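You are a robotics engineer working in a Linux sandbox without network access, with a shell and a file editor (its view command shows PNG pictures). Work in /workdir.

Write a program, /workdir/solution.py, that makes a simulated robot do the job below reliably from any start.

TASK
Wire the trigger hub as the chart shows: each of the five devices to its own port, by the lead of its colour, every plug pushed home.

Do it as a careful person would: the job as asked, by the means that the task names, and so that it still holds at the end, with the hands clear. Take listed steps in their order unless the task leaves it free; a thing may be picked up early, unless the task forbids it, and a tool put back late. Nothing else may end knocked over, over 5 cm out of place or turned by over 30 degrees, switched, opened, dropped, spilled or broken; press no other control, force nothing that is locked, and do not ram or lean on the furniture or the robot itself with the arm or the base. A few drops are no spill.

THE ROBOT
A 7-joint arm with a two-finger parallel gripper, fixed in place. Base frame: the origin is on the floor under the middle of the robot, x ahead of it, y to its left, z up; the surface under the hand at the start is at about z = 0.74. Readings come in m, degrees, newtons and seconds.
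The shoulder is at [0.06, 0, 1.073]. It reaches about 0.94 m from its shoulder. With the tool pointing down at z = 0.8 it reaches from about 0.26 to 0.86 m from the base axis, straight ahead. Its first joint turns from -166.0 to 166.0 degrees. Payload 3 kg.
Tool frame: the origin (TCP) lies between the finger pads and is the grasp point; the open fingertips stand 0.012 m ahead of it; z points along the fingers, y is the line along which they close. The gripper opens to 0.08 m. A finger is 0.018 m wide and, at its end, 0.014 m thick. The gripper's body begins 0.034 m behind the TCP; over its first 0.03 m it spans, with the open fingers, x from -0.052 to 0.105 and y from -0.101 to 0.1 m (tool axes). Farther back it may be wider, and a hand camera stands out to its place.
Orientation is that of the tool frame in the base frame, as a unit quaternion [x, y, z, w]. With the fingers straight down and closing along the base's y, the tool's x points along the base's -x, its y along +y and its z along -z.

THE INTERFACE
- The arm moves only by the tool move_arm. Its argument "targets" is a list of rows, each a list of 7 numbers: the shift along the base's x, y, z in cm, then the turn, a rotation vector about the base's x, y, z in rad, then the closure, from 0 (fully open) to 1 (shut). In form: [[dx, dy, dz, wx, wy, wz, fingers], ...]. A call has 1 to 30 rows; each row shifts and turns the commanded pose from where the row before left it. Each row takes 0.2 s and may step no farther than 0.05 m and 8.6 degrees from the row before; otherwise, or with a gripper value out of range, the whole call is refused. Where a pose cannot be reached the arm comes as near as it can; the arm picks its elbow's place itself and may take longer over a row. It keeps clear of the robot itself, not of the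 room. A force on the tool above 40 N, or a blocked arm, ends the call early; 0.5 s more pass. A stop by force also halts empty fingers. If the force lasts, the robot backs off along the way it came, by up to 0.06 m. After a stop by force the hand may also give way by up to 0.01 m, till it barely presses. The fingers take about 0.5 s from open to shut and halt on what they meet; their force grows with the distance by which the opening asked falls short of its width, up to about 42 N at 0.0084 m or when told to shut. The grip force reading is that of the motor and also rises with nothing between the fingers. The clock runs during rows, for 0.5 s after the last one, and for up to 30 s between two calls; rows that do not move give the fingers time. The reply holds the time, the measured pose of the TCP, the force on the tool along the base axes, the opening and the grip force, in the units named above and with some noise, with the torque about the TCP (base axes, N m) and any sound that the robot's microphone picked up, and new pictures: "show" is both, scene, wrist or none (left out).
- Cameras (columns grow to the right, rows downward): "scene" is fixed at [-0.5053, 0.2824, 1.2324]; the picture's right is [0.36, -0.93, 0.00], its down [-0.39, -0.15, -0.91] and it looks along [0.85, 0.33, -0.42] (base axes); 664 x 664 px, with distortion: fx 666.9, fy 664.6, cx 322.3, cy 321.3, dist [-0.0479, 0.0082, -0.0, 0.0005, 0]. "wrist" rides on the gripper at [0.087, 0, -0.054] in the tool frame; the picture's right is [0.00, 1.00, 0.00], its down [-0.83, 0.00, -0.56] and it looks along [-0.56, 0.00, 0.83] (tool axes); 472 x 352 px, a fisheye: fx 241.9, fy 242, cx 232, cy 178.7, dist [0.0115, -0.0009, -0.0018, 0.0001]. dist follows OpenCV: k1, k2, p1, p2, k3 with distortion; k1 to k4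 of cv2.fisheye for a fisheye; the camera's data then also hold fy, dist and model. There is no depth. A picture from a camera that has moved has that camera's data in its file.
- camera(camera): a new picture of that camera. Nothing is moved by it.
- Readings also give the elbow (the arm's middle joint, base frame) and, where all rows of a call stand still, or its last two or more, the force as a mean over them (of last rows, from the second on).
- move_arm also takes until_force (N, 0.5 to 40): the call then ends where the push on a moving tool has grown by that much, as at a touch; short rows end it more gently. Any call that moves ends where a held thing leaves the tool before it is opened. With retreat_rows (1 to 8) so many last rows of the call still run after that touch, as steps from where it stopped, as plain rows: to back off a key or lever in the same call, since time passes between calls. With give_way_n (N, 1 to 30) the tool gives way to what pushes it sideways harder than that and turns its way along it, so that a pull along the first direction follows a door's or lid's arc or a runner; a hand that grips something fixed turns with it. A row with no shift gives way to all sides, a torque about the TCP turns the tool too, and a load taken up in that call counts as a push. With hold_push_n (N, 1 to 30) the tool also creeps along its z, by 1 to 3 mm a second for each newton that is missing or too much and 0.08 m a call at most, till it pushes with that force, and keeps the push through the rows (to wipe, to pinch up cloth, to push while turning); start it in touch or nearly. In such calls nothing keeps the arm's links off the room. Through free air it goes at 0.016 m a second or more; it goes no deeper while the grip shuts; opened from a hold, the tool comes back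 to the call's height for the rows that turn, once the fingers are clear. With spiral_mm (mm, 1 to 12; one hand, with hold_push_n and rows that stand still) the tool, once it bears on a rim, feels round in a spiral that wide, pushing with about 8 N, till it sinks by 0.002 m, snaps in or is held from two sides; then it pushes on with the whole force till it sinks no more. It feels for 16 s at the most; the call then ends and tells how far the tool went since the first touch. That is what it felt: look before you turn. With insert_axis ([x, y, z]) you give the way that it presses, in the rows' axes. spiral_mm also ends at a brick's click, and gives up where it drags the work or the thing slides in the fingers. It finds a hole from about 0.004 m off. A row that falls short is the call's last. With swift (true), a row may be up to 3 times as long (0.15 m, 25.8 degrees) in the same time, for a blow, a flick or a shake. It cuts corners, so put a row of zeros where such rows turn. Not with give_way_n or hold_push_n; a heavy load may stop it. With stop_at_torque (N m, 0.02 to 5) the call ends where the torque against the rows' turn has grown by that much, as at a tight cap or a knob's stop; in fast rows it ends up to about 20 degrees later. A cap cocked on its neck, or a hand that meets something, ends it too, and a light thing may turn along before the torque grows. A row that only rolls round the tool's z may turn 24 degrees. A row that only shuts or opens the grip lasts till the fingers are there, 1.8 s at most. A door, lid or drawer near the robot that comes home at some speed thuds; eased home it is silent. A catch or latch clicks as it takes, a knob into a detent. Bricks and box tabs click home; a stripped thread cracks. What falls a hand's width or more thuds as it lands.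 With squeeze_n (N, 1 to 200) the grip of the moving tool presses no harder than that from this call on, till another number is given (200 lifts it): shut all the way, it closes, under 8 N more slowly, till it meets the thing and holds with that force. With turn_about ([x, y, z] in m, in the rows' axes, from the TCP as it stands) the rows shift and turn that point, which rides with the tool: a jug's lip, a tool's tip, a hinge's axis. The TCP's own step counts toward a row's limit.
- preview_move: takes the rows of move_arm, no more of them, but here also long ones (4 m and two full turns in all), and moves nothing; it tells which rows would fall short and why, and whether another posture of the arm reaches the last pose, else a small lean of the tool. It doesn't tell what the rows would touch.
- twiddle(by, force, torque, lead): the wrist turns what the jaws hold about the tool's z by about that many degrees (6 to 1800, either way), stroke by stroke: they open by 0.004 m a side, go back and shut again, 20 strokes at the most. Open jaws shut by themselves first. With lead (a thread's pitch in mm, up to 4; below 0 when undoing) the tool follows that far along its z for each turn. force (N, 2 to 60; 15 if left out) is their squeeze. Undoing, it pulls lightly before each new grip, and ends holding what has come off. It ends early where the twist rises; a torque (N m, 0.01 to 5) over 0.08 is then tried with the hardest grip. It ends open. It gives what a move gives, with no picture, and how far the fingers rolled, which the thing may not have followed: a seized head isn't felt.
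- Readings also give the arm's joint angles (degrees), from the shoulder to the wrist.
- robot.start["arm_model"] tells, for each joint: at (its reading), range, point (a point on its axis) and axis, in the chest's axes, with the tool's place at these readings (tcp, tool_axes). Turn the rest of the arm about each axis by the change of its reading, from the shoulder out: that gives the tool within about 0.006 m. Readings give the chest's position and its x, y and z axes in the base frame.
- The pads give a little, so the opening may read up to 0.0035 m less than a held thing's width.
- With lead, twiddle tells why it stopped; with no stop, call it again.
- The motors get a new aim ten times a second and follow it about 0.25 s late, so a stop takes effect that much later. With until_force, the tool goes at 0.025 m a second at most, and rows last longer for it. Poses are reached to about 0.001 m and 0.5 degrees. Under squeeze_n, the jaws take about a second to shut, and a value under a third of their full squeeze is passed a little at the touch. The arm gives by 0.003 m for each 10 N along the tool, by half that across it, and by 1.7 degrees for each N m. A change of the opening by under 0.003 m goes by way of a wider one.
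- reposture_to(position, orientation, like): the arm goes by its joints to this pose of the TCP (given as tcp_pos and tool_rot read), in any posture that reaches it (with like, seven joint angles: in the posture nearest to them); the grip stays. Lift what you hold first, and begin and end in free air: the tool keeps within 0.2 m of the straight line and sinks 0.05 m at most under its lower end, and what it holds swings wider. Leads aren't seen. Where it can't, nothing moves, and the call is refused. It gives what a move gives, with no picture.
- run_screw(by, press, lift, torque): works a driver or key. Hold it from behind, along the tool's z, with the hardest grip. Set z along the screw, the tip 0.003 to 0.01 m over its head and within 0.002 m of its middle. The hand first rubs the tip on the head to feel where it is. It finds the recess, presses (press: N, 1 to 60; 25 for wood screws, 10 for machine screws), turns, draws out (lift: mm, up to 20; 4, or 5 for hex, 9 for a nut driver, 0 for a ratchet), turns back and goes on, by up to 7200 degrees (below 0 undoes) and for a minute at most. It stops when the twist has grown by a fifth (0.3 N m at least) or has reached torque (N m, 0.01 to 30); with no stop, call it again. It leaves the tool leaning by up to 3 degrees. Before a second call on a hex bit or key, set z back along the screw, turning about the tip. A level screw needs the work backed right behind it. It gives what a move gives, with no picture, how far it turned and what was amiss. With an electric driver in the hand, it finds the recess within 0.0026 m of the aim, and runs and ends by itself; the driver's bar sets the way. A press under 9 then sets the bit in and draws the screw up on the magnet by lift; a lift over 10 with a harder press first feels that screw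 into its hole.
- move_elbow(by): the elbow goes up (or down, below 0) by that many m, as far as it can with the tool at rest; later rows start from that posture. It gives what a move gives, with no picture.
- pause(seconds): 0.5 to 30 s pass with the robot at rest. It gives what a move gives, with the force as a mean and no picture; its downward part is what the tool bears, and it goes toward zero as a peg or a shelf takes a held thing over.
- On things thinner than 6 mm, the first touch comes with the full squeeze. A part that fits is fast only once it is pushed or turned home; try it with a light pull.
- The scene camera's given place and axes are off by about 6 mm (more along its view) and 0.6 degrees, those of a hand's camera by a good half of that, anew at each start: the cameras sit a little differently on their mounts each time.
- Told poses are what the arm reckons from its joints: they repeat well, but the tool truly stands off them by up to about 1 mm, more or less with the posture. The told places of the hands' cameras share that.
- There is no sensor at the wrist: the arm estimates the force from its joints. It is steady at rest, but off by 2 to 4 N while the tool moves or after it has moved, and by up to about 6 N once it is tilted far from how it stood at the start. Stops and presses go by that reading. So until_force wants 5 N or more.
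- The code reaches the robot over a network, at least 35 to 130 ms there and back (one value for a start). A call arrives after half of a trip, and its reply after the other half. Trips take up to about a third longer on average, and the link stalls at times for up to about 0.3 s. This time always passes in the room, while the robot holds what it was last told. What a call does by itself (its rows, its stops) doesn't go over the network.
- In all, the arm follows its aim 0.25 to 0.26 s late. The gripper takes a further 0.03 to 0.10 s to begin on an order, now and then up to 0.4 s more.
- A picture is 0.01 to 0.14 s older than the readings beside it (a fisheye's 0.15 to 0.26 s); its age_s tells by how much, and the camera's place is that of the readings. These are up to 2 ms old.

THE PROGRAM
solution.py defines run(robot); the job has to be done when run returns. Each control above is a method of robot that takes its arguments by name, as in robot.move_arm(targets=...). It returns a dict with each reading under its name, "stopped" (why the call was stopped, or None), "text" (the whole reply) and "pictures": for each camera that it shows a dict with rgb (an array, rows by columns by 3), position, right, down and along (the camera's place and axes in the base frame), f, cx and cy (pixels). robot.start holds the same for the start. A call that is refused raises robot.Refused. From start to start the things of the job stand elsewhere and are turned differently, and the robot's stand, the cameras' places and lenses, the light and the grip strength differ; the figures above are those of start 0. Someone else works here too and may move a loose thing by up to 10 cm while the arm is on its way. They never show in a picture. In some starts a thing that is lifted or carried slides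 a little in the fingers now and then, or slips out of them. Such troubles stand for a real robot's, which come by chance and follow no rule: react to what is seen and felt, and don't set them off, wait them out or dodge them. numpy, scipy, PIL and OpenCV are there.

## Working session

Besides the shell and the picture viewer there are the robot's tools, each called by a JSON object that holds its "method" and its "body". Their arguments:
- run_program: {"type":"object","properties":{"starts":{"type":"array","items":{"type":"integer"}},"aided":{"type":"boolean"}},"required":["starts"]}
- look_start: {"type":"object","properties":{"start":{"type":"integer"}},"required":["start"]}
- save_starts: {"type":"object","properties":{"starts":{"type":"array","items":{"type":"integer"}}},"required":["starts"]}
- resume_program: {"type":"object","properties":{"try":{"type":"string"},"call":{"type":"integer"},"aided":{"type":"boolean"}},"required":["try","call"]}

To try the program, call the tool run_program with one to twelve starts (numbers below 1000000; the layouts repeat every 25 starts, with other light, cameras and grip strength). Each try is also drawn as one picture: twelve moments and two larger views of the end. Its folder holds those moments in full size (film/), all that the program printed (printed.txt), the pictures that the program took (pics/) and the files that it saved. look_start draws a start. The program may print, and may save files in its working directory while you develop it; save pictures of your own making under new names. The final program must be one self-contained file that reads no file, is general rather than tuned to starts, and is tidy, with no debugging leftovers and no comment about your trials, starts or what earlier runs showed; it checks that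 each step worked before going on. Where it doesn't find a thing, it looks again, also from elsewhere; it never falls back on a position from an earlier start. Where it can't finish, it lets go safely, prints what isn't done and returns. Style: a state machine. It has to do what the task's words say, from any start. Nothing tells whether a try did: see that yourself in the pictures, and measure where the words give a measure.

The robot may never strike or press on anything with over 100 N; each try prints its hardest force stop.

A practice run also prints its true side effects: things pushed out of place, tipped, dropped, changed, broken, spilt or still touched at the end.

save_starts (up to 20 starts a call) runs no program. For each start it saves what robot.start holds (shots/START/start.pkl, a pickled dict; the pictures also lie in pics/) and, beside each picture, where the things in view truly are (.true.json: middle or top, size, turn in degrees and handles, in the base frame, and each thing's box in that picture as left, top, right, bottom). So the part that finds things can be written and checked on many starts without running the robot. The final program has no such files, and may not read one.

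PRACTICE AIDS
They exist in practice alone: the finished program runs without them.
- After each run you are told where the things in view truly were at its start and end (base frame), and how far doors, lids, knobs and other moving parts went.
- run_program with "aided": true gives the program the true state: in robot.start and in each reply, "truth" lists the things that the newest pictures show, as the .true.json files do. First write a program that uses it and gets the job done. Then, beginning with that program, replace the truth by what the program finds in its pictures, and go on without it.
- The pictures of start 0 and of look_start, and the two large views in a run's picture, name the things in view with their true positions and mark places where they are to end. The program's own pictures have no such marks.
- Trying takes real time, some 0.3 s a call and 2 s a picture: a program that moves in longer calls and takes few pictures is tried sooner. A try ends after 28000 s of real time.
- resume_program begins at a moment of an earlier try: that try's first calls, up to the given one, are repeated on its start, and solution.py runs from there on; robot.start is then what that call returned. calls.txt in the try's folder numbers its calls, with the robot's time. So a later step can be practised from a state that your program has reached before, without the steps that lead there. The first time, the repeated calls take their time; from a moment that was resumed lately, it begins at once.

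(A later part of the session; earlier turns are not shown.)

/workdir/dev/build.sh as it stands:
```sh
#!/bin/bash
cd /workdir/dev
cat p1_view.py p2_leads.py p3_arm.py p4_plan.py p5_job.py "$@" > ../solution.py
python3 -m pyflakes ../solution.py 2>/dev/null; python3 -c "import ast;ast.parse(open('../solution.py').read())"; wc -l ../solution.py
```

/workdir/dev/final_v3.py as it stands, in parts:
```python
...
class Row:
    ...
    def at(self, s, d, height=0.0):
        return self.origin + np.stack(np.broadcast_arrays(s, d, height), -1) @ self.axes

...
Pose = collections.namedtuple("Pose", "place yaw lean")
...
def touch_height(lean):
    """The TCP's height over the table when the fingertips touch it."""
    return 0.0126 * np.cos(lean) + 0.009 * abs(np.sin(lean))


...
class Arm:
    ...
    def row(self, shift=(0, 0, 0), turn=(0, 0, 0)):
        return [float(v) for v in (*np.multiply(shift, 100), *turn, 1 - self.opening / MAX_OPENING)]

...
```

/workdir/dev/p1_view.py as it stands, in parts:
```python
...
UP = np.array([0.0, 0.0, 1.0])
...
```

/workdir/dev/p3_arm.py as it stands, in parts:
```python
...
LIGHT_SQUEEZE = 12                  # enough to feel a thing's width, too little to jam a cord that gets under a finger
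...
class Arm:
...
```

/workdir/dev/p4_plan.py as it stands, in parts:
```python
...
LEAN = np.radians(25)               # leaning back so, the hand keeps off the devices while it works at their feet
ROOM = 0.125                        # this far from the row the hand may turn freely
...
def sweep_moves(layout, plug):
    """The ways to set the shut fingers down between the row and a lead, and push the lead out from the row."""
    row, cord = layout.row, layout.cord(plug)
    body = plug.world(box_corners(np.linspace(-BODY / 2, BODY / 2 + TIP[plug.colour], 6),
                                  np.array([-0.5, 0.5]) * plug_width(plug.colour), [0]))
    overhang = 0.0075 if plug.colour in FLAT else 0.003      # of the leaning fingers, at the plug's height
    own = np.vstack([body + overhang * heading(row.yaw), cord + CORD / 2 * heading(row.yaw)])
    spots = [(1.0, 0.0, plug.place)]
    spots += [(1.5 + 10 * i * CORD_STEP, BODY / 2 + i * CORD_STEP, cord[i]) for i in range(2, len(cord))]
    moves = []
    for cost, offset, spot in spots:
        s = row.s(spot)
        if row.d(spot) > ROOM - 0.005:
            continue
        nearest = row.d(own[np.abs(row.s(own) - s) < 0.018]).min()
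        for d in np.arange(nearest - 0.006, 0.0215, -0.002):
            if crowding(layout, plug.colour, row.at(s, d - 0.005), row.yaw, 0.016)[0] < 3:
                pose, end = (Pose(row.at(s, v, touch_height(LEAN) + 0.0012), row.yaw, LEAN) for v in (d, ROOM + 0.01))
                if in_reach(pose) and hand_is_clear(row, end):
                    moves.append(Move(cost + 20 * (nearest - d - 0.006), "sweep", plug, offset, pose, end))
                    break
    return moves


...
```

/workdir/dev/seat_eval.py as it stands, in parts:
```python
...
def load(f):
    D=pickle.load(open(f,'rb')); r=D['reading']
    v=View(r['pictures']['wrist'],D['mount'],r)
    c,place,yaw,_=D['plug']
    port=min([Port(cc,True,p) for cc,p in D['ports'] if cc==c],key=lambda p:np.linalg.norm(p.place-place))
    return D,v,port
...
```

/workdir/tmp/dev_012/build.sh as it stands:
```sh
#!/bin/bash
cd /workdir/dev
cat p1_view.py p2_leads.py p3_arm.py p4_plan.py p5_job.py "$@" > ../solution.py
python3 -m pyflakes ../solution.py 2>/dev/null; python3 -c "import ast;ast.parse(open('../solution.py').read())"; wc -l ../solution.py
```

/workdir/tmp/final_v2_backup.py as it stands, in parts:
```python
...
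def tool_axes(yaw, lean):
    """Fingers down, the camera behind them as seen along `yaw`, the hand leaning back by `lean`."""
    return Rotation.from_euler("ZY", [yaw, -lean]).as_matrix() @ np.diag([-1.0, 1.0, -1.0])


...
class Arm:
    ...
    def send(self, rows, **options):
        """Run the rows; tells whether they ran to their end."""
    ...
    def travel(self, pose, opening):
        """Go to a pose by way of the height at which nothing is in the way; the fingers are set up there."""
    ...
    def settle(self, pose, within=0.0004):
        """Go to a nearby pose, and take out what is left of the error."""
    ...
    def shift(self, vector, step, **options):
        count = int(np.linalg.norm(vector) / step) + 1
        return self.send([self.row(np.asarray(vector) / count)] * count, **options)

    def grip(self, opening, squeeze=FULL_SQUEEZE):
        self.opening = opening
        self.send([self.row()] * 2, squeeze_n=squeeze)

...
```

```bash
cd /workdir && cat > solution.py <<'E'
import numpy as np
def run(robot):
    r=robot.start
    print(r["tcp_pos"],r["force"],r["joint angles"])
    r=robot.move_arm(targets=[[0,0,0,0,0,0,1]],show="both")
    goal=np.array([0.6083,-0.2164,0.7562]); d=(goal-np.array(r["tcp_pos"]))*100/9
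    for i in range(9):
        r=robot.move_arm(targets=[[*map(float,d),0,0,0,1]],until_force=8,**({"show":"both"} if i==8 else {}))
        print(r["tcp_pos"],r["force"],r["wrist_torque"],r["joint angles"],r["stopped"])
    print([ (np.round(a,1)) for a in robot.start.get("arm_model",{}).get("range",[])])
E
python3 - <<'E'
import pickle,glob
f=sorted(glob.glob('/workdir/shots/*/start.pkl'))[0]
print(pickle.load(open(f,'rb'))['arm_model']['range'])
E
```

```text
[[-164.0, 164.0], [-99.0, 99.0], [-164.0, 164.0], [6.0, 174.0], [-164.0, 164.0], [-33.0, 179.0], [-209.0, 119.0]]
```

{"method": "resume_program", "body": {"try": "039_start23259", "call": 138}}

```text
start 23259: the program ran to its end; ended at 237 s after 10 calls; force stops 0; side effects: none; picture: runs/044_start23259/film.png
truly, at the start (base frame, m): blue lead middle [0.61, -0.005, 0.743]; blue plug middle [0.633, 0.21, 0.746], turned -6.0 degrees; blue plug middle [0.586, -0.219, 0.746], turned 174.0 degrees; red lead middle [0.499, -0.081, 0.743]; red plug middle [0.496, 0.133, 0.746], turned 1.0 degrees; red plug middle [0.502, -0.294, 0.746], turned -179.0 degrees; yellow lead middle [0.636, -0.177, 0.743]; yellow plug middle [0.621, -0.392, 0.746], turned 176.0 degrees; yellow plug middle [0.65, 0.039, 0.746], turned -4.0 degrees; green lead middle [0.438, -0.084, 0.743]; green plug middle [0.415, -0.296, 0.746], turned 174.0 degrees; green plug middle [0.462, 0.129, 0.746], turned -6.0 degrees; purple lead middle [0.557, -0.063, 0.743]; purple plug middle [0.54, -0.276, 0.746], turned 176.0 degrees; purple plug middle [0.573, 0.15, 0.746], turned -4.0 degrees
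truly, at the end (base frame, m): blue lead middle [0.61, -0.005, 0.743]; blue plug middle [0.633, 0.21, 0.746], turned -6.0 degrees; blue plug middle [0.586, -0.219, 0.746], turned 174.0 degrees; red lead middle [0.38, -0.046, 0.743]; red plug middle [0.376, 0.167, 0.747], turned 5.0 degrees; red plug middle [0.374, -0.26, 0.746], turned 178.0 degrees; yellow lead middle [0.636, -0.177, 0.743]; yellow plug middle [0.621, -0.392, 0.746], turned 176.0 degrees; yellow plug middle [0.65, 0.039, 0.746], turned -4.0 degrees; green lead middle [0.339, -0.256, 0.743]; green plug middle [0.336, -0.469, 0.747], turned 176.0 degrees; green plug middle [0.334, -0.042, 0.746], turned 2.0 degrees; purple lead middle [0.419, -0.251, 0.743]; purple plug middle [0.417, -0.464, 0.746], turned 177.0 degrees; purple plug middle [0.414, -0.038, 0.746], turned -1.0 degrees; wiring chart middle [0.88, -0.111, 0.873], turned -89.0 degrees
[0.6029, -0.2169, 0.7706] [0.1, -1.0, -1.3] [-44.4, 38.5, 24.6, 129.0, 25.3, -8.3, -53.5]
[0.6041, -0.2166, 0.7686] [1.6, -1.1, -0.8] [0.18, 0.25, -0.05] [-44.2, 38.9, 24.5, 128.7, 25.3, -8.5, -53.5] None
[0.6039, -0.2167, 0.7673] [0.4, -1.2, -0.5] [0.21, 0.23, -0.06] [-44.2, 39.2, 24.5, 128.6, 25.2, -8.6, -53.5] None
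[0.6049, -0.2165, 0.7656] [0.5, -2.2, -1.5] [0.27, 0.15, -0.03] [-44.1, 39.5, 24.4, 128.4, 25.2, -8.7, -53.5] None
[0.6059, -0.2158, 0.7642] [-0.7, -2.1, -1.6] [0.32, -0.08, -0.04] [-43.8, 39.8, 24.3, 128.1, 25.2, -8.8, -53.5] None
[0.606, -0.2161, 0.7621] [0.1, -1.9, -1.9] [0.31, -0.02, -0.01] [-43.9, 40.1, 24.3, 128.0, 25.1, -9.0, -53.5] None
[0.607, -0.2155, 0.7612] [0.5, -2.7, -2.1] [0.35, 0.0, 0.02] [-43.6, 40.3, 24.1, 127.8, 25.1, -9.0, -53.4] None
[0.6083, -0.2159, 0.7584] [0.3, -2.3, -3.1] [0.36, -0.03, -0.01] [-43.4, 40.8, 24.0, 127.3, 25.0, -9.1, -53.5] None
[0.6079, -0.2164, 0.7573] [0.0, -1.8, -3.8] [0.34, -0.1, -0.02] [-43.5, 41.0, 24.0, 127.3, 24.9, -9.2, -53.5] None
[0.609, -0.2155, 0.756] [1.1, -1.9, -2.7] [0.36, -0.04, 0.01] [-43.3, 41.3, 23.9, 127.0, 24.9, -9.3, -53.4] None
[array([-164.,  164.]), array([-99.,  99.]), array([-164.,  164.]), array([  6., 174.]), array([-164.,  164.]), array([-33., 179.]), array([-209.,  119.])]
```

```bash
cd /workdir && cat > solution.py <<'E'
import numpy as np
def run(robot):
    r=robot.start
    goal=np.array([0.6083,-0.2164,0.7564]); top=np.array(r["tcp_pos"])
    def go(p,n,**k):
        nonlocal r
        d=(p-np.array(r["tcp_pos"]))*100/n
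        r=robot.move_arm(targets=[[*map(float,d),0,0,0,1]]*n,**k)
    for dz in (0,0,0,-0.0005,-0.0005,-0.001,-0.001,-0.0015,-0.0015,-0.002,-0.002,-0.003,-0.003):
        go(goal+[0,0,dz],8,until_force=8)
        print(dz,r["tcp_pos"],r["force"],r["stopped"])
        go(top,2); go(top,1)
E
```

```text
(no output)
```

{"method": "resume_program", "body": {"try": "039_start23259", "call": 138}}

```text
start 23259: the program ran to its end; ended at 280 s after 39 calls; force stops 1, the hardest at 40 N; side effects: none; picture: runs/045_start23259/film.png
truly, at the start (base frame, m): blue lead middle [0.61, -0.005, 0.743]; blue plug middle [0.633, 0.21, 0.746], turned -6.0 degrees; blue plug middle [0.586, -0.219, 0.746], turned 174.0 degrees; red lead middle [0.499, -0.081, 0.743]; red plug middle [0.496, 0.133, 0.746], turned 1.0 degrees; red plug middle [0.502, -0.294, 0.746], turned -179.0 degrees; yellow lead middle [0.636, -0.177, 0.743]; yellow plug middle [0.621, -0.392, 0.746], turned 176.0 degrees; yellow plug middle [0.65, 0.039, 0.746], turned -4.0 degrees; green lead middle [0.438, -0.084, 0.743]; green plug middle [0.415, -0.296, 0.746], turned 174.0 degrees; green plug middle [0.462, 0.129, 0.746], turned -6.0 degrees; purple lead middle [0.557, -0.063, 0.743]; purple plug middle [0.54, -0.276, 0.746], turned 176.0 degrees; purple plug middle [0.573, 0.15, 0.746], turned -4.0 degrees
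truly, at the end (base frame, m): blue lead middle [0.61, -0.005, 0.743]; blue plug middle [0.633, 0.21, 0.746], turned -6.0 degrees; blue plug middle [0.586, -0.219, 0.746], turned 174.0 degrees; red lead middle [0.38, -0.046, 0.743]; red plug middle [0.376, 0.167, 0.747], turned 5.0 degrees; red plug middle [0.374, -0.26, 0.746], turned 178.0 degrees; yellow lead middle [0.636, -0.177, 0.743]; yellow plug middle [0.621, -0.392, 0.746], turned 176.0 degrees; yellow plug middle [0.65, 0.039, 0.746], turned -4.0 degrees; green lead middle [0.339, -0.256, 0.743]; green plug middle [0.336, -0.469, 0.747], turned 176.0 degrees; green plug middle [0.334, -0.042, 0.746], turned 2.0 degrees; purple lead middle [0.419, -0.251, 0.743]; purple plug middle [0.417, -0.464, 0.746], turned 177.0 degrees; purple plug middle [0.414, -0.038, 0.746], turned -1.0 degrees; wiring chart middle [0.88, -0.111, 0.873], turned -89.0 degrees
0 [0.6089, -0.216, 0.7563] [0.1, -1.3, -1.8] None
0 [0.6087, -0.2154, 0.7566] [1.9, -1.6, -3.4] None
0 [0.6082, -0.2159, 0.7562] [0.7, -1.9, -3.4] None
-0.0005 [0.6082, -0.2165, 0.7564] [1.6, -0.6, -3.4] None
-0.0005 [0.6092, -0.2164, 0.7561] [2.5, -1.1, -0.8] None
-0.001 [0.6082, -0.2158, 0.7561] [1.1, -0.5, -3.2] stopped in row 8: the force on the tool passed its limit at 40 N (the readings are from after the stop); the commanded pose is now the measured one
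-0.001 [0.6077, -0.2157, 0.7562] [0.0, 0.0, 0.6] None
-0.0015 [0.6088, -0.2159, 0.7561] [1.1, 0.1, 0.0] None
-0.0015 [0.6074, -0.216, 0.7561] [0.3, 0.2, 0.8] None
-0.002 [0.6079, -0.2162, 0.7561] [-1.6, -2.0, 1.7] None
-0.002 [0.6069, -0.2169, 0.7561] [-2.2, 0.5, 3.0] None
-0.003 [0.6071, -0.2169, 0.7562] [-4.1, 2.0, 5.0] None
-0.003 [0.6076, -0.2163, 0.7561] [0.9, -1.2, -1.7] stopped in row 8: the force on the tool changed by as much as was asked; the commanded pose now lies on the row's line, as far along as the tool got
```

```bash
cd /workdir && cat > solution.py <<'E'
import numpy as np
def run(robot):
    r=robot.start
    rng=np.random.default_rng(0)
    goal=np.array([0.6083,-0.2164,0.7561]); top=np.array(r["tcp_pos"])
    def go(p,n,**k):
        nonlocal r
        d=(p-np.array(r["tcp_pos"]))*100/n
        r=robot.move_arm(targets=[[*map(float,d),0,0,0,1]]*n,**k)
    for mode in ('fast','slow'):
        res=[]
        for i in range(70):
            g=goal+[0,0,-rng.uniform(0,0.0012)]
            if mode=='fast': go(g,8,until_force=8)
            else:
                d=g-np.array(r["tcp_pos"]); u=d/np.linalg.norm(d)
                rows=[[*map(float,(d-0.003*u)*100/5),0,0,0,1]]*5+[[*map(float,0.003*u*100/6),0,0,0,1]]*6
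                r=robot.move_arm(targets=rows,until_force=8)
            s=r["stopped"] or ''
            res.append('X' if 'limit' in s else 't' if s else '.')
            go(top,2)
        print(mode,''.join(res))
E
```

```text
(no output)
```

{"method": "resume_program", "body": {"try": "039_start23259", "call": 138}}

```text
start 23259: the program ran to its end; ended at 704 s after 280 calls; force stops 7, the hardest at 40 N; side effects: none; picture: runs/046_start23259/film.png
truly, at the start (base frame, m): blue lead middle [0.61, -0.005, 0.743]; blue plug middle [0.633, 0.21, 0.746], turned -6.0 degrees; blue plug middle [0.586, -0.219, 0.746], turned 174.0 degrees; red lead middle [0.499, -0.081, 0.743]; red plug middle [0.496, 0.133, 0.746], turned 1.0 degrees; red plug middle [0.502, -0.294, 0.746], turned -179.0 degrees; yellow lead middle [0.636, -0.177, 0.743]; yellow plug middle [0.621, -0.392, 0.746], turned 176.0 degrees; yellow plug middle [0.65, 0.039, 0.746], turned -4.0 degrees; green lead middle [0.438, -0.084, 0.743]; green plug middle [0.415, -0.296, 0.746], turned 174.0 degrees; green plug middle [0.462, 0.129, 0.746], turned -6.0 degrees; purple lead middle [0.557, -0.063, 0.743]; purple plug middle [0.54, -0.276, 0.746], turned 176.0 degrees; purple plug middle [0.573, 0.15, 0.746], turned -4.0 degrees
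truly, at the end (base frame, m): blue lead middle [0.61, -0.005, 0.743]; blue plug middle [0.633, 0.21, 0.746], turned -6.0 degrees; blue plug middle [0.586, -0.219, 0.746], turned 174.0 degrees; red lead middle [0.38, -0.046, 0.743]; red plug middle [0.376, 0.167, 0.747], turned 5.0 degrees; red plug middle [0.374, -0.26, 0.746], turned 178.0 degrees; yellow lead middle [0.636, -0.177, 0.743]; yellow plug middle [0.621, -0.392, 0.746], turned 176.0 degrees; yellow plug middle [0.65, 0.039, 0.746], turned -4.0 degrees; green lead middle [0.339, -0.256, 0.743]; green plug middle [0.336, -0.469, 0.747], turned 176.0 degrees; green plug middle [0.334, -0.042, 0.746], turned 2.0 degrees; purple lead middle [0.419, -0.251, 0.743]; purple plug middle [0.417, -0.464, 0.746], turned 177.0 degrees; purple plug middle [0.414, -0.038, 0.746], turned -1.0 degrees; wiring chart middle [0.88, -0.111, 0.873], turned -89.0 degrees
fast ................X..................X................t...X.............
slow ...........................X..........X............X....X.............
```

```bash
cd /workdir/dev && python3 - <<'E'
s=open('p4_plan.py').read()
def rep(a,b):
    global s
    assert s.count(a)==1,a
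    s=s.replace(a,b)
rep('''        nearest = row.d(own[np.abs(row.s(own) - s) < 0.018]).min()
''','''        nearest = row.d(own[np.abs(row.s(own) - s) < 0.018]).min()
        height = touch_height(LEAN) + (0.0016 if offset else 0.0025)      # off the table, yet low enough for a cord
''')
rep('''                pose, end = (Pose(row.at(s, v, touch_height(LEAN) + 0.0012), row.yaw, LEAN) for v in (d, ROOM + 0.01))
''','''                pose, end = (Pose(row.at(s, v, height), row.yaw, LEAN) for v in (d, ROOM + 0.01))
''')
open('p4_plan.py','w').write(s)
E
./build.sh; awk 'length>120' ../solution.py | wc -l; cp ../solution.py final_v4.py; diff final_v3.py final_v4.py
```

```text
1361 ../solution.py
0
793a794
>         height = touch_height(LEAN) + (0.0016 if offset else 0.0025)      # off the table, yet low enough for a cord
796c797
<                 pose, end = (Pose(row.at(s, v, touch_height(LEAN) + 0.0012), row.yaw, LEAN) for v in (d, ROOM + 0.01))
---
>                 pose, end = (Pose(row.at(s, v, height), row.yaw, LEAN) for v in (d, ROOM + 0.01))
```

{"method": "run_program", "body": {"starts": [31011,32037,33063,34089,35115,36141,37167,38193,39219,40245,41271,42297]}}

```text
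start 31011: the program ran to its end; ended at 927 s after 517 calls; force stops 0; side effects: none; picture: runs/047_start31011/film.png
truly, at the start (base frame, m): blue lead middle [-0.036, 0.618, 0.743]; blue plug middle [-0.252, 0.616, 0.746], turned 90.0 degrees; blue plug middle [0.179, 0.619, 0.746], turned -88.0 degrees; red lead middle [-0.059, 0.57, 0.743]; red plug middle [-0.272, 0.579, 0.746], turned 87.0 degrees; red plug middle [0.155, 0.56, 0.746], turned -93.0 degrees; yellow lead middle [0.099, 0.688, 0.743]; yellow plug middle [0.315, 0.678, 0.746], turned -93.0 degrees; yellow plug middle [-0.117, 0.698, 0.746], turned 87.0 degrees; green lead middle [0.069, 0.539, 0.743]; green plug middle [0.282, 0.556, 0.746], turned -85.0 degrees; green plug middle [-0.144, 0.522, 0.746], turned 95.0 degrees; purple lead middle [0.11, 0.597, 0.743]; purple plug middle [0.323, 0.62, 0.746], turned -83.0 degrees; purple plug middle [-0.102, 0.578, 0.746], turned 96.0 degrees; new element middle [0.565, 0.605, 0.765], turned 0.0 degrees
truly, at the end (base frame, m): blue lead middle [-0.127, 0.62, 0.754]; blue plug middle [-0.255, 0.717, 0.772], turned 0.0 degrees; blue plug middle [-0.007, 0.717, 0.772], turned 0.0 degrees; red lead middle [-0.101, 0.604, 0.756]; red plug middle [-0.15, 0.716, 0.772], turned 0.0 degrees; red plug middle [-0.049, 0.716, 0.772], turned 0.0 degrees; yellow lead middle [0.117, 0.609, 0.754]; yellow plug middle [0.205, 0.718, 0.772], turned 0.0 degrees; yellow plug middle [0.035, 0.718, 0.772], turned 0.0 degrees; green lead middle [0.206, 0.607, 0.755]; green plug middle [0.28, 0.716, 0.772], turned 0.0 degrees; green plug middle [0.119, 0.716, 0.772], turned 0.0 degrees; purple lead middle [0.218, 0.629, 0.758]; purple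 plug middle [0.36, 0.715, 0.772], turned 0.0 degrees; purple plug middle [0.077, 0.715, 0.772], turned 0.0 degrees; wiring chart middle [0.035, 0.924, 0.873], turned 0.0 degrees
All five devices are wired to the hub.

start 32037: the program ran to its end; ended at 923 s after 546 calls; force stops 0; side effects: none; picture: runs/047_start32037/film.png
truly, at the start (base frame, m): blue lead middle [0.094, 0.683, 0.743]; blue plug middle [-0.121, 0.687, 0.746], turned 90.0 degrees; blue plug middle [0.309, 0.662, 0.746], turned -98.0 degrees; red lead middle [0.115, 0.536, 0.743]; red plug middle [-0.093, 0.585, 0.746], turned 77.0 degrees; red plug middle [0.323, 0.487, 0.746], turned -103.0 degrees; yellow lead middle [0.268, 0.691, 0.743]; yellow plug middle [0.484, 0.678, 0.746], turned -93.0 degrees; yellow plug middle [0.053, 0.708, 0.746], turned 85.0 degrees; green lead middle [0.291, 0.563, 0.743]; green plug middle [0.505, 0.555, 0.746], turned -92.0 degrees; green plug middle [0.077, 0.572, 0.746], turned 88.0 degrees; purple lead middle [0.208, 0.591, 0.743]; purple plug middle [0.421, 0.596, 0.746], turned -89.0 degrees; purple plug middle [-0.005, 0.586, 0.746], turned 91.0 degrees
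truly, at the end (base frame, m): blue lead middle [0.022, 0.62, 0.754]; blue plug middle [-0.105, 0.717, 0.772], turned 0.0 degrees; blue plug middle [0.143, 0.717, 0.772], turned 0.0 degrees; red lead middle [0.049, 0.604, 0.756]; red plug middle [0.0, 0.716, 0.772], turned 0.0 degrees; red plug middle [0.101, 0.716, 0.772], turned 0.0 degrees; yellow lead middle [0.267, 0.609, 0.754]; yellow plug middle [0.355, 0.718, 0.772], turned 0.0 degrees; yellow plug middle [0.185, 0.718, 0.772], turned 0.0 degrees; green lead middle [0.356, 0.608, 0.755]; green plug middle [0.43, 0.716, 0.772], turned 0.0 degrees; green plug middle [0.269, 0.716, 0.772], turned 0.0 degrees; purple lead middle [0.369, 0.629, 0.757]; purple plug middle [0.51, 0.715, 0.772], turned 0.0 degrees; purple plug middle [0.227, 0.715, 0.771], turned 0.0 degrees; wiring chart middle [0.169, 0.919, 0.873], turned 0.0 degrees
All five devices are wired to the hub.

start 33063: the program ran to its end; ended at 920 s after 543 calls; force stops 0; side effects: none; picture: runs/047_start33063/film.png
truly, at the start (base frame, m): blue lead middle [0.064, 0.631, 0.743]; blue plug middle [-0.149, 0.626, 0.746], turned 82.0 degrees; blue plug middle [0.28, 0.638, 0.746], turned -89.0 degrees; red lead middle [-0.039, 0.617, 0.744]; red plug middle [-0.242, 0.68, 0.746], turned 76.0 degrees; red plug middle [0.17, 0.577, 0.746], turned -93.0 degrees; yellow lead middle [0.093, 0.671, 0.743]; yellow plug middle [0.309, 0.67, 0.746], turned -90.0 degrees; yellow plug middle [-0.123, 0.671, 0.746], turned 90.0 degrees; green lead middle [0.13, 0.515, 0.743]; green plug middle [0.343, 0.505, 0.746], turned -93.0 degrees; green plug middle [-0.084, 0.525, 0.746], turned 87.0 degrees; purple lead middle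 [0.092, 0.567, 0.743]; purple plug middle [0.305, 0.547, 0.746], turned -95.0 degrees; purple plug middle [-0.12, 0.586, 0.746], turned 85.0 degrees
truly, at the end (base frame, m): blue lead middle [-0.078, 0.62, 0.755]; blue plug middle [-0.205, 0.717, 0.772], turned 0.0 degrees; blue plug middle [0.043, 0.717, 0.772], turned 0.0 degrees; red lead middle [-0.042, 0.605, 0.758]; red plug middle [-0.1, 0.716, 0.772], turned 180.0 degrees; red plug middle [0.001, 0.716, 0.772], turned -180.0 degrees; yellow lead middle [0.166, 0.609, 0.754]; yellow plug middle [0.255, 0.718, 0.772], turned 0.0 degrees; yellow plug middle [0.085, 0.718, 0.772], turned 0.0 degrees; green lead middle [0.256, 0.607, 0.755]; green plug middle [0.33, 0.716, 0.772], turned 0.0 degrees; green plug middle [0.169, 0.716, 0.772], turned 0.0 degrees; purple lead middle [0.268, 0.629, 0.758]; purple plug middle [0.41, 0.715, 0.772], turned 0.0 degrees; purple plug middle [0.127, 0.715, 0.772], turned 0.0 degrees; wiring chart middle [0.085, 0.924, 0.873], turned 0.0 degrees
All five devices are wired to the hub.

start 34089: the program ran to its end; ended at 934 s after 549 calls; force stops 0; side effects: none; picture: runs/047_start34089/film.png
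truly, at the start (base frame, m): blue lead middle [0.642, -0.135, 0.743]; blue plug middle [0.626, 0.079, 0.746], turned 8.0 degrees; blue plug middle [0.652, -0.351, 0.746], turned -176.0 degrees; red lead middle [0.478, -0.174, 0.743]; red plug middle [0.449, 0.038, 0.746], turned 8.0 degrees; red plug middle [0.506, -0.386, 0.746], turned -174.0 degrees; yellow lead middle [0.625, -0.321, 0.743]; yellow plug middle [0.616, -0.537, 0.746], turned 180.0 degrees; yellow plug middle [0.628, -0.105, 0.746], turned 2.0 degrees; green lead middle [0.516, -0.392, 0.743]; green plug middle [0.51, -0.606, 0.746], turned 178.0 degrees; green plug middle [0.522, -0.178, 0.746], turned -2.0 degrees; purple lead middle [0.607, -0.243, 0.743]; purple plug middle [0.596, -0.457, 0.746], turned 176.0 degrees; purple plug middle [0.622, -0.03, 0.746], turned -7.0 degrees
truly, at the end (base frame, m): blue lead middle [0.57, -0.072, 0.754]; blue plug middle [0.667, 0.055, 0.772], turned -90.0 degrees; blue plug middle [0.667, -0.193, 0.772], turned -90.0 degrees; red lead middle [0.553, -0.1, 0.754]; red plug middle [0.665, -0.05, 0.771], turned -90.0 degrees; red plug middle [0.666, -0.151, 0.772], turned -90.0 degrees; yellow lead middle [0.559, -0.317, 0.753]; yellow plug middle [0.668, -0.405, 0.772], turned -90.0 degrees; yellow plug middle [0.668, -0.235, 0.772], turned -90.0 degrees; green lead middle [0.557, -0.406, 0.755]; green plug middle [0.665, -0.48, 0.772], turned -90.0 degrees; green plug middle [0.666, -0.319, 0.772], turned -90.0 degrees; purple lead middle [0.579, -0.418, 0.758]; purple plug middle [0.665, -0.56, 0.772], turned -90.0 degrees; purple plug middle [0.665, -0.277, 0.772], turned -90.0 degrees; wiring chart middle [0.878, -0.228, 0.873], turned -89.0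 degrees
All five devices are wired to the hub.

start 35115: the program ran to its end; ended at 1014 s after 573 calls; force stops 0; side effects: none; picture: runs/047_start35115/film.png
truly, at the start (base frame, m): blue lead middle [-0.01, 0.696, 0.743]; blue plug middle [-0.226, 0.699, 0.746], turned 89.0 degrees; blue plug middle [0.205, 0.692, 0.746], turned -91.0 degrees; red lead middle [0.036, 0.516, 0.743]; red plug middle [-0.175, 0.483, 0.746], turned 99.0 degrees; red plug middle [0.248, 0.549, 0.746], turned -81.0 degrees; yellow lead middle [0.111, 0.675, 0.743]; yellow plug middle [0.327, 0.674, 0.746], turned -90.0 degrees; yellow plug middle [-0.105, 0.675, 0.746], turned 90.0 degrees; green lead middle [0.203, 0.585, 0.743]; green plug middle [0.416, 0.597, 0.746], turned -87.0 degrees; green plug middle [-0.01, 0.575, 0.746], turned 93.0 degrees; purple lead middle [-0.02, 0.59, 0.743]; purple plug middle [0.192, 0.617, 0.746], turned -76.0 degrees; purple plug middle [-0.233, 0.578, 0.746], turned 93.0 degrees
truly, at the end (base frame, m): blue lead middle [-0.078, 0.62, 0.754]; blue plug middle [-0.205, 0.717, 0.772], turned 0.0 degrees; blue plug middle [0.042, 0.717, 0.772], turned 0.0 degrees; red lead middle [-0.051, 0.604, 0.756]; red plug middle [-0.1, 0.716, 0.772], turned 0.0 degrees; red plug middle [0.001, 0.716, 0.772], turned 0.0 degrees; yellow lead middle [0.173, 0.608, 0.757]; yellow plug middle [0.255, 0.718, 0.772], turned -180.0 degrees; yellow plug middle [0.085, 0.718, 0.772], turned 180.0 degrees; green lead middle [0.256, 0.608, 0.756]; green plug middle [0.33, 0.716, 0.772], turned 0.0 degrees; green plug middle [0.169, 0.716, 0.772], turned 0.0 degrees; purple lead middle [0.268, 0.629, 0.759]; purple plug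 middle [0.41, 0.716, 0.772], turned 0.0 degrees; purple plug middle [0.127, 0.715, 0.772], turned 1.0 degrees; wiring chart middle [0.085, 0.924, 0.873], turned 0.0 degrees
All five devices are wired to the hub.

start 36141: the program ran to its end; ended at 977 s after 570 calls; force stops 0; side effects: none; picture: runs/047_start36141/film.png
truly, at the start (base frame, m): blue lead middle [0.099, 0.599, 0.743]; blue plug middle [-0.112, 0.643, 0.746], turned 78.0 degrees; blue plug middle [0.31, 0.554, 0.746], turned -102.0 degrees; red lead middle [-0.013, 0.565, 0.743]; red plug middle [-0.227, 0.572, 0.746], turned 88.0 degrees; red plug middle [0.201, 0.558, 0.746], turned -92.0 degrees; yellow lead middle [0.204, 0.663, 0.743]; yellow plug middle [0.421, 0.664, 0.746], turned -90.0 degrees; yellow plug middle [-0.011, 0.661, 0.746], turned 90.0 degrees; green lead middle [0.17, 0.497, 0.743]; green plug middle [0.381, 0.533, 0.746], turned -81.0 degrees; green plug middle [-0.041, 0.462, 0.746], turned 99.0 degrees; purple lead middle [0.095, 0.695, 0.743]; purple plug middle [0.309, 0.693, 0.746], turned -90.0 degrees; purple plug middle [-0.118, 0.696, 0.746], turned 90.0 degrees
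truly, at the end (base frame, m): blue lead middle [-0.078, 0.62, 0.754]; blue plug middle [-0.205, 0.717, 0.772], turned 0.0 degrees; blue plug middle [0.043, 0.717, 0.772], turned 0.0 degrees; red lead middle [-0.051, 0.603, 0.755]; red plug middle [-0.1, 0.716, 0.771], turned 0.0 degrees; red plug middle [0.001, 0.716, 0.772], turned 0.0 degrees; yellow lead middle [0.167, 0.609, 0.754]; yellow plug middle [0.255, 0.718, 0.772], turned 0.0 degrees; yellow plug middle [0.085, 0.718, 0.771], turned 0.0 degrees; green lead middle [0.256, 0.607, 0.755]; green plug middle [0.33, 0.715, 0.771], turned 0.0 degrees; green plug middle [0.169, 0.716, 0.772], turned 0.0 degrees; purple lead middle [0.268, 0.63, 0.753]; purple plug middle [0.41, 0.716, 0.772], turned 0.0 degrees; purple plug middle [0.127, 0.715, 0.772], turned 0.0 degrees; wiring chart middle [0.096, 0.924, 0.873], turned 2.0 degrees
All five devices are wired to the hub.

start 37167: the program ran to its end; ended at 1124 s after 636 calls; force stops 0; side effects: none; picture: runs/047_start37167/film.png
truly, at the start (base frame, m): blue lead middle [0.048, 0.69, 0.743]; blue plug middle [-0.167, 0.682, 0.746], turned 92.0 degrees; blue plug middle [0.263, 0.695, 0.746], turned -88.0 degrees; red lead middle [0.061, 0.579, 0.743]; red plug middle [-0.151, 0.608, 0.746], turned 82.0 degrees; red plug middle [0.273, 0.551, 0.746], turned -98.0 degrees; yellow lead middle [0.258, 0.647, 0.744]; yellow plug middle [0.471, 0.619, 0.746], turned -97.0 degrees; yellow plug middle [0.046, 0.627, 0.746], turned 109.0 degrees; green lead middle [0.186, 0.498, 0.743]; green plug middle [0.398, 0.477, 0.746], turned -96.0 degrees; green plug middle [-0.027, 0.519, 0.746], turned 84.0 degrees; purple lead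 middle [0.296, 0.656, 0.743]; purple plug middle [0.501, 0.7, 0.746], turned -86.0 degrees; purple plug middle [0.091, 0.608, 0.746], turned 96.0 degrees
truly, at the end (base frame, m): blue lead middle [0.022, 0.62, 0.754]; blue plug middle [-0.105, 0.717, 0.771], turned 0.0 degrees; blue plug middle [0.143, 0.718, 0.772], turned 0.0 degrees; red lead middle [0.049, 0.604, 0.756]; red plug middle [0.0, 0.716, 0.772], turned 0.0 degrees; red plug middle [0.101, 0.716, 0.772], turned 0.0 degrees; yellow lead middle [0.275, 0.608, 0.758]; yellow plug middle [0.355, 0.718, 0.772], turned 180.0 degrees; yellow plug middle [0.185, 0.718, 0.772], turned -180.0 degrees; green lead middle [0.355, 0.607, 0.756]; green plug middle [0.43, 0.716, 0.772], turned 0.0 degrees; green plug middle [0.269, 0.716, 0.772], turned 0.0 degrees; purple lead middle [0.368, 0.63, 0.754]; purple plug middle [0.51, 0.716, 0.772], turned 0.0 degrees; purple plug middle [0.227, 0.716, 0.772], turned 0.0 degrees; wiring chart middle [0.185, 0.924, 0.873], turned 0.0 degrees
relay: there is no room for the fingers beside the lead
relay: there is no room for the fingers beside the lead
relay: there is no room for the fingers beside the lead
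All five devices are wired to the hub.

start 38193: the program ran to its end; ended at 934 s after 554 calls; force stops 0; side effects: none; picture: runs/047_start38193/film.png
truly, at the start (base frame, m): blue lead middle [0.571, 0.069, 0.743]; blue plug middle [0.55, 0.283, 0.746], turned 5.0 degrees; blue plug middle [0.611, -0.141, 0.746], turned -162.0 degrees; red lead middle [0.507, 0.01, 0.743]; red plug middle [0.501, 0.223, 0.746], turned 2.0 degrees; red plug middle [0.514, -0.204, 0.746], turned -178.0 degrees; yellow lead middle [0.626, -0.03, 0.743]; yellow plug middle [0.632, -0.246, 0.746], turned -178.0 degrees; yellow plug middle [0.618, 0.186, 0.746], turned 2.0 degrees; green lead middle [0.462, -0.129, 0.743]; green plug middle [0.515, -0.336, 0.746], turned -166.0 degrees; green plug middle [0.409, 0.078, 0.746], turned 14.0 degrees; purple lead middle [0.558, -0.003, 0.743]; purple plug middle [0.571, -0.216, 0.746], turned -176.0 degrees; purple plug middle [0.538, 0.21, 0.746], turned 6.0 degrees
truly, at the end (base frame, m): blue lead middle [0.571, 0.128, 0.755]; blue plug middle [0.667, 0.255, 0.772], turned -90.0 degrees; blue plug middle [0.667, 0.007, 0.772], turned -90.0 degrees; red lead middle [0.554, 0.101, 0.755]; red plug middle [0.666, 0.15, 0.772], turned -90.0 degrees; red plug middle [0.666, 0.049, 0.772], turned -90.0 degrees; yellow lead middle [0.558, -0.122, 0.755]; yellow plug middle [0.668, -0.205, 0.772], turned 89.0 degrees; yellow plug middle [0.668, -0.035, 0.772], turned 91.0 degrees; green lead middle [0.557, -0.206, 0.756]; green plug middle [0.664, -0.28, 0.772], turned -90.0 degrees; green plug middle [0.666, -0.119, 0.772], turned -90.0 degrees; purple lead middle [0.578, -0.219, 0.758]; purple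 plug middle [0.665, -0.36, 0.772], turned -90.0 degrees; purple plug middle [0.665, -0.077, 0.772], turned -90.0 degrees; wiring chart middle [0.874, -0.035, 0.873], turned -90.0 degrees
All five devices are wired to the hub.

start 39219: the program ran to its end; ended at 913 s after 541 calls; force stops 0; side effects: none; picture: runs/047_start39219/film.png
truly, at the start (base frame, m): blue lead middle [0.032, 0.613, 0.743]; blue plug middle [-0.183, 0.6, 0.746], turned 93.0 degrees; blue plug middle [0.247, 0.624, 0.746], turned -87.0 degrees; red lead middle [0.075, 0.522, 0.743]; red plug middle [-0.135, 0.56, 0.746], turned 80.0 degrees; red plug middle [0.286, 0.487, 0.746], turned -99.0 degrees; yellow lead middle [0.194, 0.662, 0.743]; yellow plug middle [0.409, 0.648, 0.746], turned -94.0 degrees; yellow plug middle [-0.022, 0.675, 0.746], turned 86.0 degrees; green lead middle [0.226, 0.531, 0.743]; green plug middle [0.439, 0.543, 0.746], turned -86.0 degrees; green plug middle [0.014, 0.513, 0.747], turned 97.0 degrees; purple lead middle [0.169, 0.591, 0.743]; purple plug middle [0.383, 0.594, 0.746], turned -89.0 degrees; purple plug middle [-0.044, 0.587, 0.746], turned 91.0 degrees
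truly, at the end (base frame, m): blue lead middle [-0.028, 0.62, 0.754]; blue plug middle [-0.155, 0.717, 0.772], turned 0.0 degrees; blue plug middle [0.093, 0.717, 0.772], turned 0.0 degrees; red lead middle [-0.001, 0.603, 0.755]; red plug middle [-0.05, 0.716, 0.772], turned 0.0 degrees; red plug middle [0.051, 0.716, 0.772], turned 0.0 degrees; yellow lead middle [0.217, 0.609, 0.754]; yellow plug middle [0.305, 0.718, 0.772], turned 0.0 degrees; yellow plug middle [0.135, 0.718, 0.772], turned 0.0 degrees; green lead middle [0.306, 0.607, 0.754]; green plug middle [0.38, 0.715, 0.771], turned 0.0 degrees; green plug middle [0.219, 0.716, 0.772], turned 0.0 degrees; purple lead middle [0.318, 0.629, 0.757]; purple plug middle [0.46, 0.715, 0.771], turned 0.0 degrees; purple plug middle [0.177, 0.716, 0.772], turned 0.0 degrees; wiring chart middle [0.14, 0.927, 0.873], turned 1.0 degrees
All five devices are wired to the hub.

start 40245: the program ran to its end; ended at 978 s after 561 calls; force stops 0; side effects: none; picture: runs/047_start40245/film.png
truly, at the start (base frame, m): blue lead middle [-0.011, 0.664, 0.743]; blue plug middle [-0.226, 0.677, 0.746], turned 86.0 degrees; blue plug middle [0.204, 0.648, 0.746], turned -94.0 degrees; red lead middle [0.101, 0.59, 0.749]; red plug middle [-0.104, 0.562, 0.747], turned 86.0 degrees; red plug middle [0.289, 0.684, 0.749], turned -49.0 degrees; yellow lead middle [0.178, 0.665, 0.744]; yellow plug middle [0.394, 0.68, 0.746], turned -88.0 degrees; yellow plug middle [-0.033, 0.624, 0.746], turned 109.0 degrees; green lead middle [0.248, 0.553, 0.743]; green plug middle [0.458, 0.591, 0.746], turned -80.0 degrees; green plug middle [0.038, 0.516, 0.746], turned 100.0 degrees; purple lead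 middle [0.172, 0.57, 0.743]; purple plug middle [0.384, 0.551, 0.747], turned -99.0 degrees; purple plug middle [-0.041, 0.579, 0.746], turned 87.0 degrees
truly, at the end (base frame, m): blue lead middle [-0.028, 0.62, 0.754]; blue plug middle [-0.155, 0.717, 0.772], turned 0.0 degrees; blue plug middle [0.093, 0.717, 0.772], turned 0.0 degrees; red lead middle [0.0, 0.604, 0.756]; red plug middle [-0.05, 0.716, 0.772], turned 0.0 degrees; red plug middle [0.051, 0.716, 0.772], turned 0.0 degrees; yellow lead middle [0.217, 0.609, 0.754]; yellow plug middle [0.305, 0.718, 0.772], turned 0.0 degrees; yellow plug middle [0.135, 0.718, 0.772], turned 0.0 degrees; green lead middle [0.304, 0.608, 0.754]; green plug middle [0.38, 0.716, 0.772], turned 0.0 degrees; green plug middle [0.219, 0.716, 0.772], turned 0.0 degrees; purple lead middle [0.319, 0.628, 0.76]; purple plug middle [0.46, 0.716, 0.772], turned 0.0 degrees; purple plug middle [0.177, 0.715, 0.772], turned 1.0 degrees; wiring chart middle [0.135, 0.924, 0.873], turned 0.0 degrees
All five devices are wired to the hub.

start 41271: the program ran to its end; ended at 966 s after 558 calls; force stops 0; side effects: none; picture: runs/047_start41271/film.png
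truly, at the start (base frame, m): blue lead middle [0.563, 0.08, 0.743]; blue plug middle [0.566, 0.294, 0.746], turned 3.0 degrees; blue plug middle [0.505, -0.123, 0.75], turned 151.0 degrees; red lead middle [0.486, 0.039, 0.743]; red plug middle [0.444, 0.247, 0.746], turned 10.0 degrees; red plug middle [0.579, -0.148, 0.747], turned -136.0 degrees; yellow lead middle [0.642, -0.171, 0.743]; yellow plug middle [0.634, -0.387, 0.746], turned 178.0 degrees; yellow plug middle [0.649, 0.045, 0.746], turned -2.0 degrees; green lead middle [0.497, -0.108, 0.743]; green plug middle [0.557, -0.313, 0.746], turned -164.0 degrees; green plug middle [0.438, 0.098, 0.746], turned 17.0 degrees; purple lead middle [0.6, -0.019, 0.743]; purple plug middle [0.589, -0.232, 0.746], turned 176.0 degrees; purple plug middle [0.609, 0.195, 0.746], turned -3.0 degrees
truly, at the end (base frame, m): blue lead middle [0.569, 0.127, 0.759]; blue plug middle [0.667, 0.255, 0.772], turned -90.0 degrees; blue plug middle [0.667, 0.007, 0.772], turned -90.0 degrees; red lead middle [0.554, 0.101, 0.754]; red plug middle [0.666, 0.15, 0.772], turned -90.0 degrees; red plug middle [0.666, 0.049, 0.771], turned -90.0 degrees; yellow lead middle [0.559, -0.116, 0.753]; yellow plug middle [0.668, -0.205, 0.772], turned -90.0 degrees; yellow plug middle [0.668, -0.035, 0.772], turned -90.0 degrees; green lead middle [0.557, -0.206, 0.755]; green plug middle [0.665, -0.28, 0.771], turned -90.0 degrees; green plug middle [0.666, -0.119, 0.772], turned -90.0 degrees; purple lead middle [0.579, -0.218, 0.757]; purple plug middle [0.665, -0.36, 0.772], turned -90.0 degrees; purple plug middle [0.665, -0.077, 0.772], turned -90.0 degrees; wiring chart middle [0.878, -0.04, 0.873], turned -89.0 degrees
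look: the arm fell short of its goal
All five devices are wired to the hub.

start 42297: the program ran to its end; ended at 953 s after 566 calls; force stops 0; side effects: none; picture: runs/047_start42297/film.png
truly, at the start (base frame, m): blue lead middle [0.12, 0.661, 0.743]; blue plug middle [-0.094, 0.687, 0.746], turned 83.0 degrees; blue plug middle [0.333, 0.633, 0.746], turned -97.0 degrees; red lead middle [0.098, 0.521, 0.743]; red plug middle [-0.115, 0.538, 0.746], turned 88.0 degrees; red plug middle [0.311, 0.505, 0.746], turned -94.0 degrees; yellow lead middle [0.243, 0.698, 0.743]; yellow plug middle [0.459, 0.699, 0.746], turned -87.0 degrees; yellow plug middle [0.029, 0.721, 0.746], turned 80.0 degrees; green lead middle [0.164, 0.484, 0.743]; green plug middle [0.374, 0.444, 0.746], turned -101.0 degrees; green plug middle [-0.047, 0.512, 0.746], turned 88.0 degrees; purple lead middle [0.216, 0.6, 0.743]; purple plug middle [0.429, 0.602, 0.746], turned -89.0 degrees; purple plug middle [0.002, 0.597, 0.746], turned 91.0 degrees
truly, at the end (base frame, m): blue lead middle [-0.028, 0.62, 0.754]; blue plug middle [-0.155, 0.717, 0.772], turned 0.0 degrees; blue plug middle [0.093, 0.717, 0.772], turned 0.0 degrees; red lead middle [-0.001, 0.604, 0.755]; red plug middle [-0.05, 0.716, 0.772], turned 0.0 degrees; red plug middle [0.051, 0.716, 0.772], turned 0.0 degrees; yellow lead middle [0.216, 0.609, 0.753]; yellow plug middle [0.305, 0.718, 0.772], turned 0.0 degrees; yellow plug middle [0.135, 0.718, 0.772], turned 0.0 degrees; green lead middle [0.306, 0.607, 0.755]; green plug middle [0.38, 0.715, 0.772], turned 0.0 degrees; green plug middle [0.219, 0.716, 0.772], turned 0.0 degrees; purple lead middle [0.317, 0.629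, 0.757]; purple plug middle [0.46, 0.716, 0.772], turned 0.0 degrees; purple plug middle [0.177, 0.715, 0.772], turned 0.0 degrees; wiring chart middle [0.098, 0.929, 0.873], turned 0.0 degrees
All five devices are wired to the hub.
```

```bash
cd /workdir/dev && cat > probe_pull.py <<'E'

def run(robot):
    arm=Arm(robot); lean=np.radians(30)+0.05
    y=PORT_Y
    pose=Pose(np.array([0.6515,y,0.7795]),0.0,lean)
    arm.travel(pose._replace(place=pose.place-0.04*tool_axes(0,lean)[:,2]),0.021)
    arm.settle(pose._replace(place=pose.place+0.013*UP),0.0006)
    arm.shift(pose.place-arm.place,0.002,until_force=10)
    arm.grip(0.0,LIGHT_SQUEEZE); arm.grip(0.0)
    print('gripped',arm.place,arm.width,arm.reading['force'])
    for i in range(10):
        arm.send([arm.row([-0.001,0,0])])
        print(arm.place,arm.reading['force'],[l for l in arm.reading['text'].splitlines() if l.startswith('heard')])
E
echo "PORT_Y=-0.28" > /workdir/tmp/py.py; ./build.sh /workdir/tmp/py.py probe_pull.py
```

```text
1375 ../solution.py
```

{"method": "resume_program", "body": {"try": "047_start38193", "call": 554}}

```text
start 38193: the program ran to its end; ended at 953 s after 18 calls; force stops 0; side effects: lead beacon a is still touched; picture: runs/048_start38193/film.png
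truly, at the start (base frame, m): blue lead middle [0.571, 0.069, 0.743]; blue plug middle [0.55, 0.283, 0.746], turned 5.0 degrees; blue plug middle [0.611, -0.141, 0.746], turned -162.0 degrees; red lead middle [0.507, 0.01, 0.743]; red plug middle [0.501, 0.223, 0.746], turned 2.0 degrees; red plug middle [0.514, -0.204, 0.746], turned -178.0 degrees; yellow lead middle [0.626, -0.03, 0.743]; yellow plug middle [0.632, -0.246, 0.746], turned -178.0 degrees; yellow plug middle [0.618, 0.186, 0.746], turned 2.0 degrees; green lead middle [0.462, -0.129, 0.743]; green plug middle [0.515, -0.336, 0.746], turned -166.0 degrees; green plug middle [0.409, 0.078, 0.746], turned 14.0 degrees; purple lead middle [0.558, -0.003, 0.743]; purple plug middle [0.571, -0.216, 0.746], turned -176.0 degrees; purple plug middle [0.538, 0.21, 0.746], turned 6.0 degrees
truly, at the end (base frame, m): blue lead middle [0.571, 0.128, 0.755]; blue plug middle [0.667, 0.255, 0.772], turned -90.0 degrees; blue plug middle [0.667, 0.007, 0.772], turned -90.0 degrees; red lead middle [0.554, 0.101, 0.755]; red plug middle [0.666, 0.15, 0.772], turned -90.0 degrees; red plug middle [0.666, 0.049, 0.772], turned -90.0 degrees; yellow lead middle [0.558, -0.122, 0.755]; yellow plug middle [0.668, -0.205, 0.772], turned 89.0 degrees; yellow plug middle [0.668, -0.035, 0.772], turned 91.0 degrees; green lead middle [0.552, -0.205, 0.756]; green plug middle [0.654, -0.281, 0.772], turned -89.0 degrees; green plug middle [0.666, -0.119, 0.772], turned -90.0 degrees; purple lead middle [0.578, -0.219, 0.759]; purple plug middle [0.665, -0.36, 0.772], turned -90.0 degrees; purple plug middle [0.665, -0.077, 0.772], turned -90.0 degrees; new element middle [0.555, -0.565, 0.765], turned -90.0 degrees
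gripped [ 0.651  -0.2805  0.7803] 0.0112 [0.8, 0.2, 1.3]
[ 0.651  -0.2805  0.7802] [4.1, -0.3, 1.2] []
[ 0.6509 -0.2805  0.7802] [4.2, 0.0, 1.2] []
[ 0.6509 -0.2804  0.7802] [6.9, -1.1, 1.0] []
[ 0.6507 -0.2803  0.7802] [9.9, -1.4, 1.2] []
[ 0.6497 -0.2802  0.7803] [10.3, -2.2, 0.6] []
[ 0.6471 -0.2799  0.7802] [5.7, 0.5, 1.0] []
[ 0.6447 -0.2801  0.7802] [2.1, 1.8, 0.8] ['heard: pop']
[ 0.6427 -0.2811  0.7801] [0.7, 0.5, 0.4] []
[ 0.6423 -0.2814  0.7801] [1.1, 0.8, 1.0] []
[ 0.6409 -0.2807  0.7802] [1.5, 1.0, 2.0] []
```

{"method": "resume_program", "body": {"try": "047_start41271", "call": 558}}

```text
start 41271: the program ran to its end; ended at 984 s after 16 calls; force stops 0; side effects: lead beacon a is still touched; picture: runs/049_start41271/film.png
truly, at the start (base frame, m): blue lead middle [0.563, 0.08, 0.743]; blue plug middle [0.566, 0.294, 0.746], turned 3.0 degrees; blue plug middle [0.505, -0.123, 0.75], turned 151.0 degrees; red lead middle [0.486, 0.039, 0.743]; red plug middle [0.444, 0.247, 0.746], turned 10.0 degrees; red plug middle [0.579, -0.148, 0.747], turned -136.0 degrees; yellow lead middle [0.642, -0.171, 0.743]; yellow plug middle [0.634, -0.387, 0.746], turned 178.0 degrees; yellow plug middle [0.649, 0.045, 0.746], turned -2.0 degrees; green lead middle [0.497, -0.108, 0.743]; green plug middle [0.557, -0.313, 0.746], turned -164.0 degrees; green plug middle [0.438, 0.098, 0.746], turned 17.0 degrees; purple lead middle [0.6, -0.019, 0.743]; purple plug middle [0.589, -0.232, 0.746], turned 176.0 degrees; purple plug middle [0.609, 0.195, 0.746], turned -3.0 degrees
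truly, at the end (base frame, m): blue lead middle [0.569, 0.127, 0.759]; blue plug middle [0.667, 0.255, 0.772], turned -90.0 degrees; blue plug middle [0.667, 0.007, 0.772], turned -90.0 degrees; red lead middle [0.554, 0.101, 0.754]; red plug middle [0.666, 0.15, 0.772], turned -90.0 degrees; red plug middle [0.666, 0.049, 0.771], turned -90.0 degrees; yellow lead middle [0.559, -0.116, 0.753]; yellow plug middle [0.668, -0.205, 0.772], turned -90.0 degrees; yellow plug middle [0.668, -0.035, 0.772], turned -90.0 degrees; green lead middle [0.552, -0.204, 0.755]; green plug middle [0.655, -0.279, 0.771], turned -90.0 degrees; green plug middle [0.666, -0.119, 0.772], turned -90.0 degrees; purple lead middle [0.579, -0.218, 0.758]; purple plug middle [0.665, -0.36, 0.772], turned -90.0 degrees; purple plug middle [0.665, -0.077, 0.772], turned -90.0 degrees; new element middle [0.555, -0.565, 0.765], turned -90.0 degrees
gripped [ 0.651  -0.2802  0.7802] 0.0112 [-2.7, -0.6, -2.2]
[ 0.651  -0.28    0.7802] [-0.2, -1.3, -2.3] []
[ 0.6509 -0.2801  0.7801] [3.3, -1.9, -1.9] []
[ 0.6508 -0.2799  0.7802] [5.9, -3.0, -1.7] []
[ 0.6506 -0.28    0.7802] [6.4, -0.5, -1.3] []
[ 0.6495 -0.2799  0.78  ] [6.0, -3.1, -1.3] []
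[ 0.6484 -0.2797  0.7801] [6.8, -3.1, -2.1] []
[ 0.6452 -0.2797  0.78  ] [3.7, -1.6, -3.0] []
[ 0.6428 -0.2799  0.7801] [-1.8, -3.1, -0.8] ['heard: pop']
[ 0.6415 -0.2799  0.7799] [-1.7, -1.3, -2.5] []
[ 0.6409 -0.2793  0.7802] [-2.1, -0.5, -2.6] []
```

```bash
cd /workdir/dev && ./build.sh && cmp ../solution.py final_v4.py && echo restored
```

```text
1361 ../solution.py
restored
```

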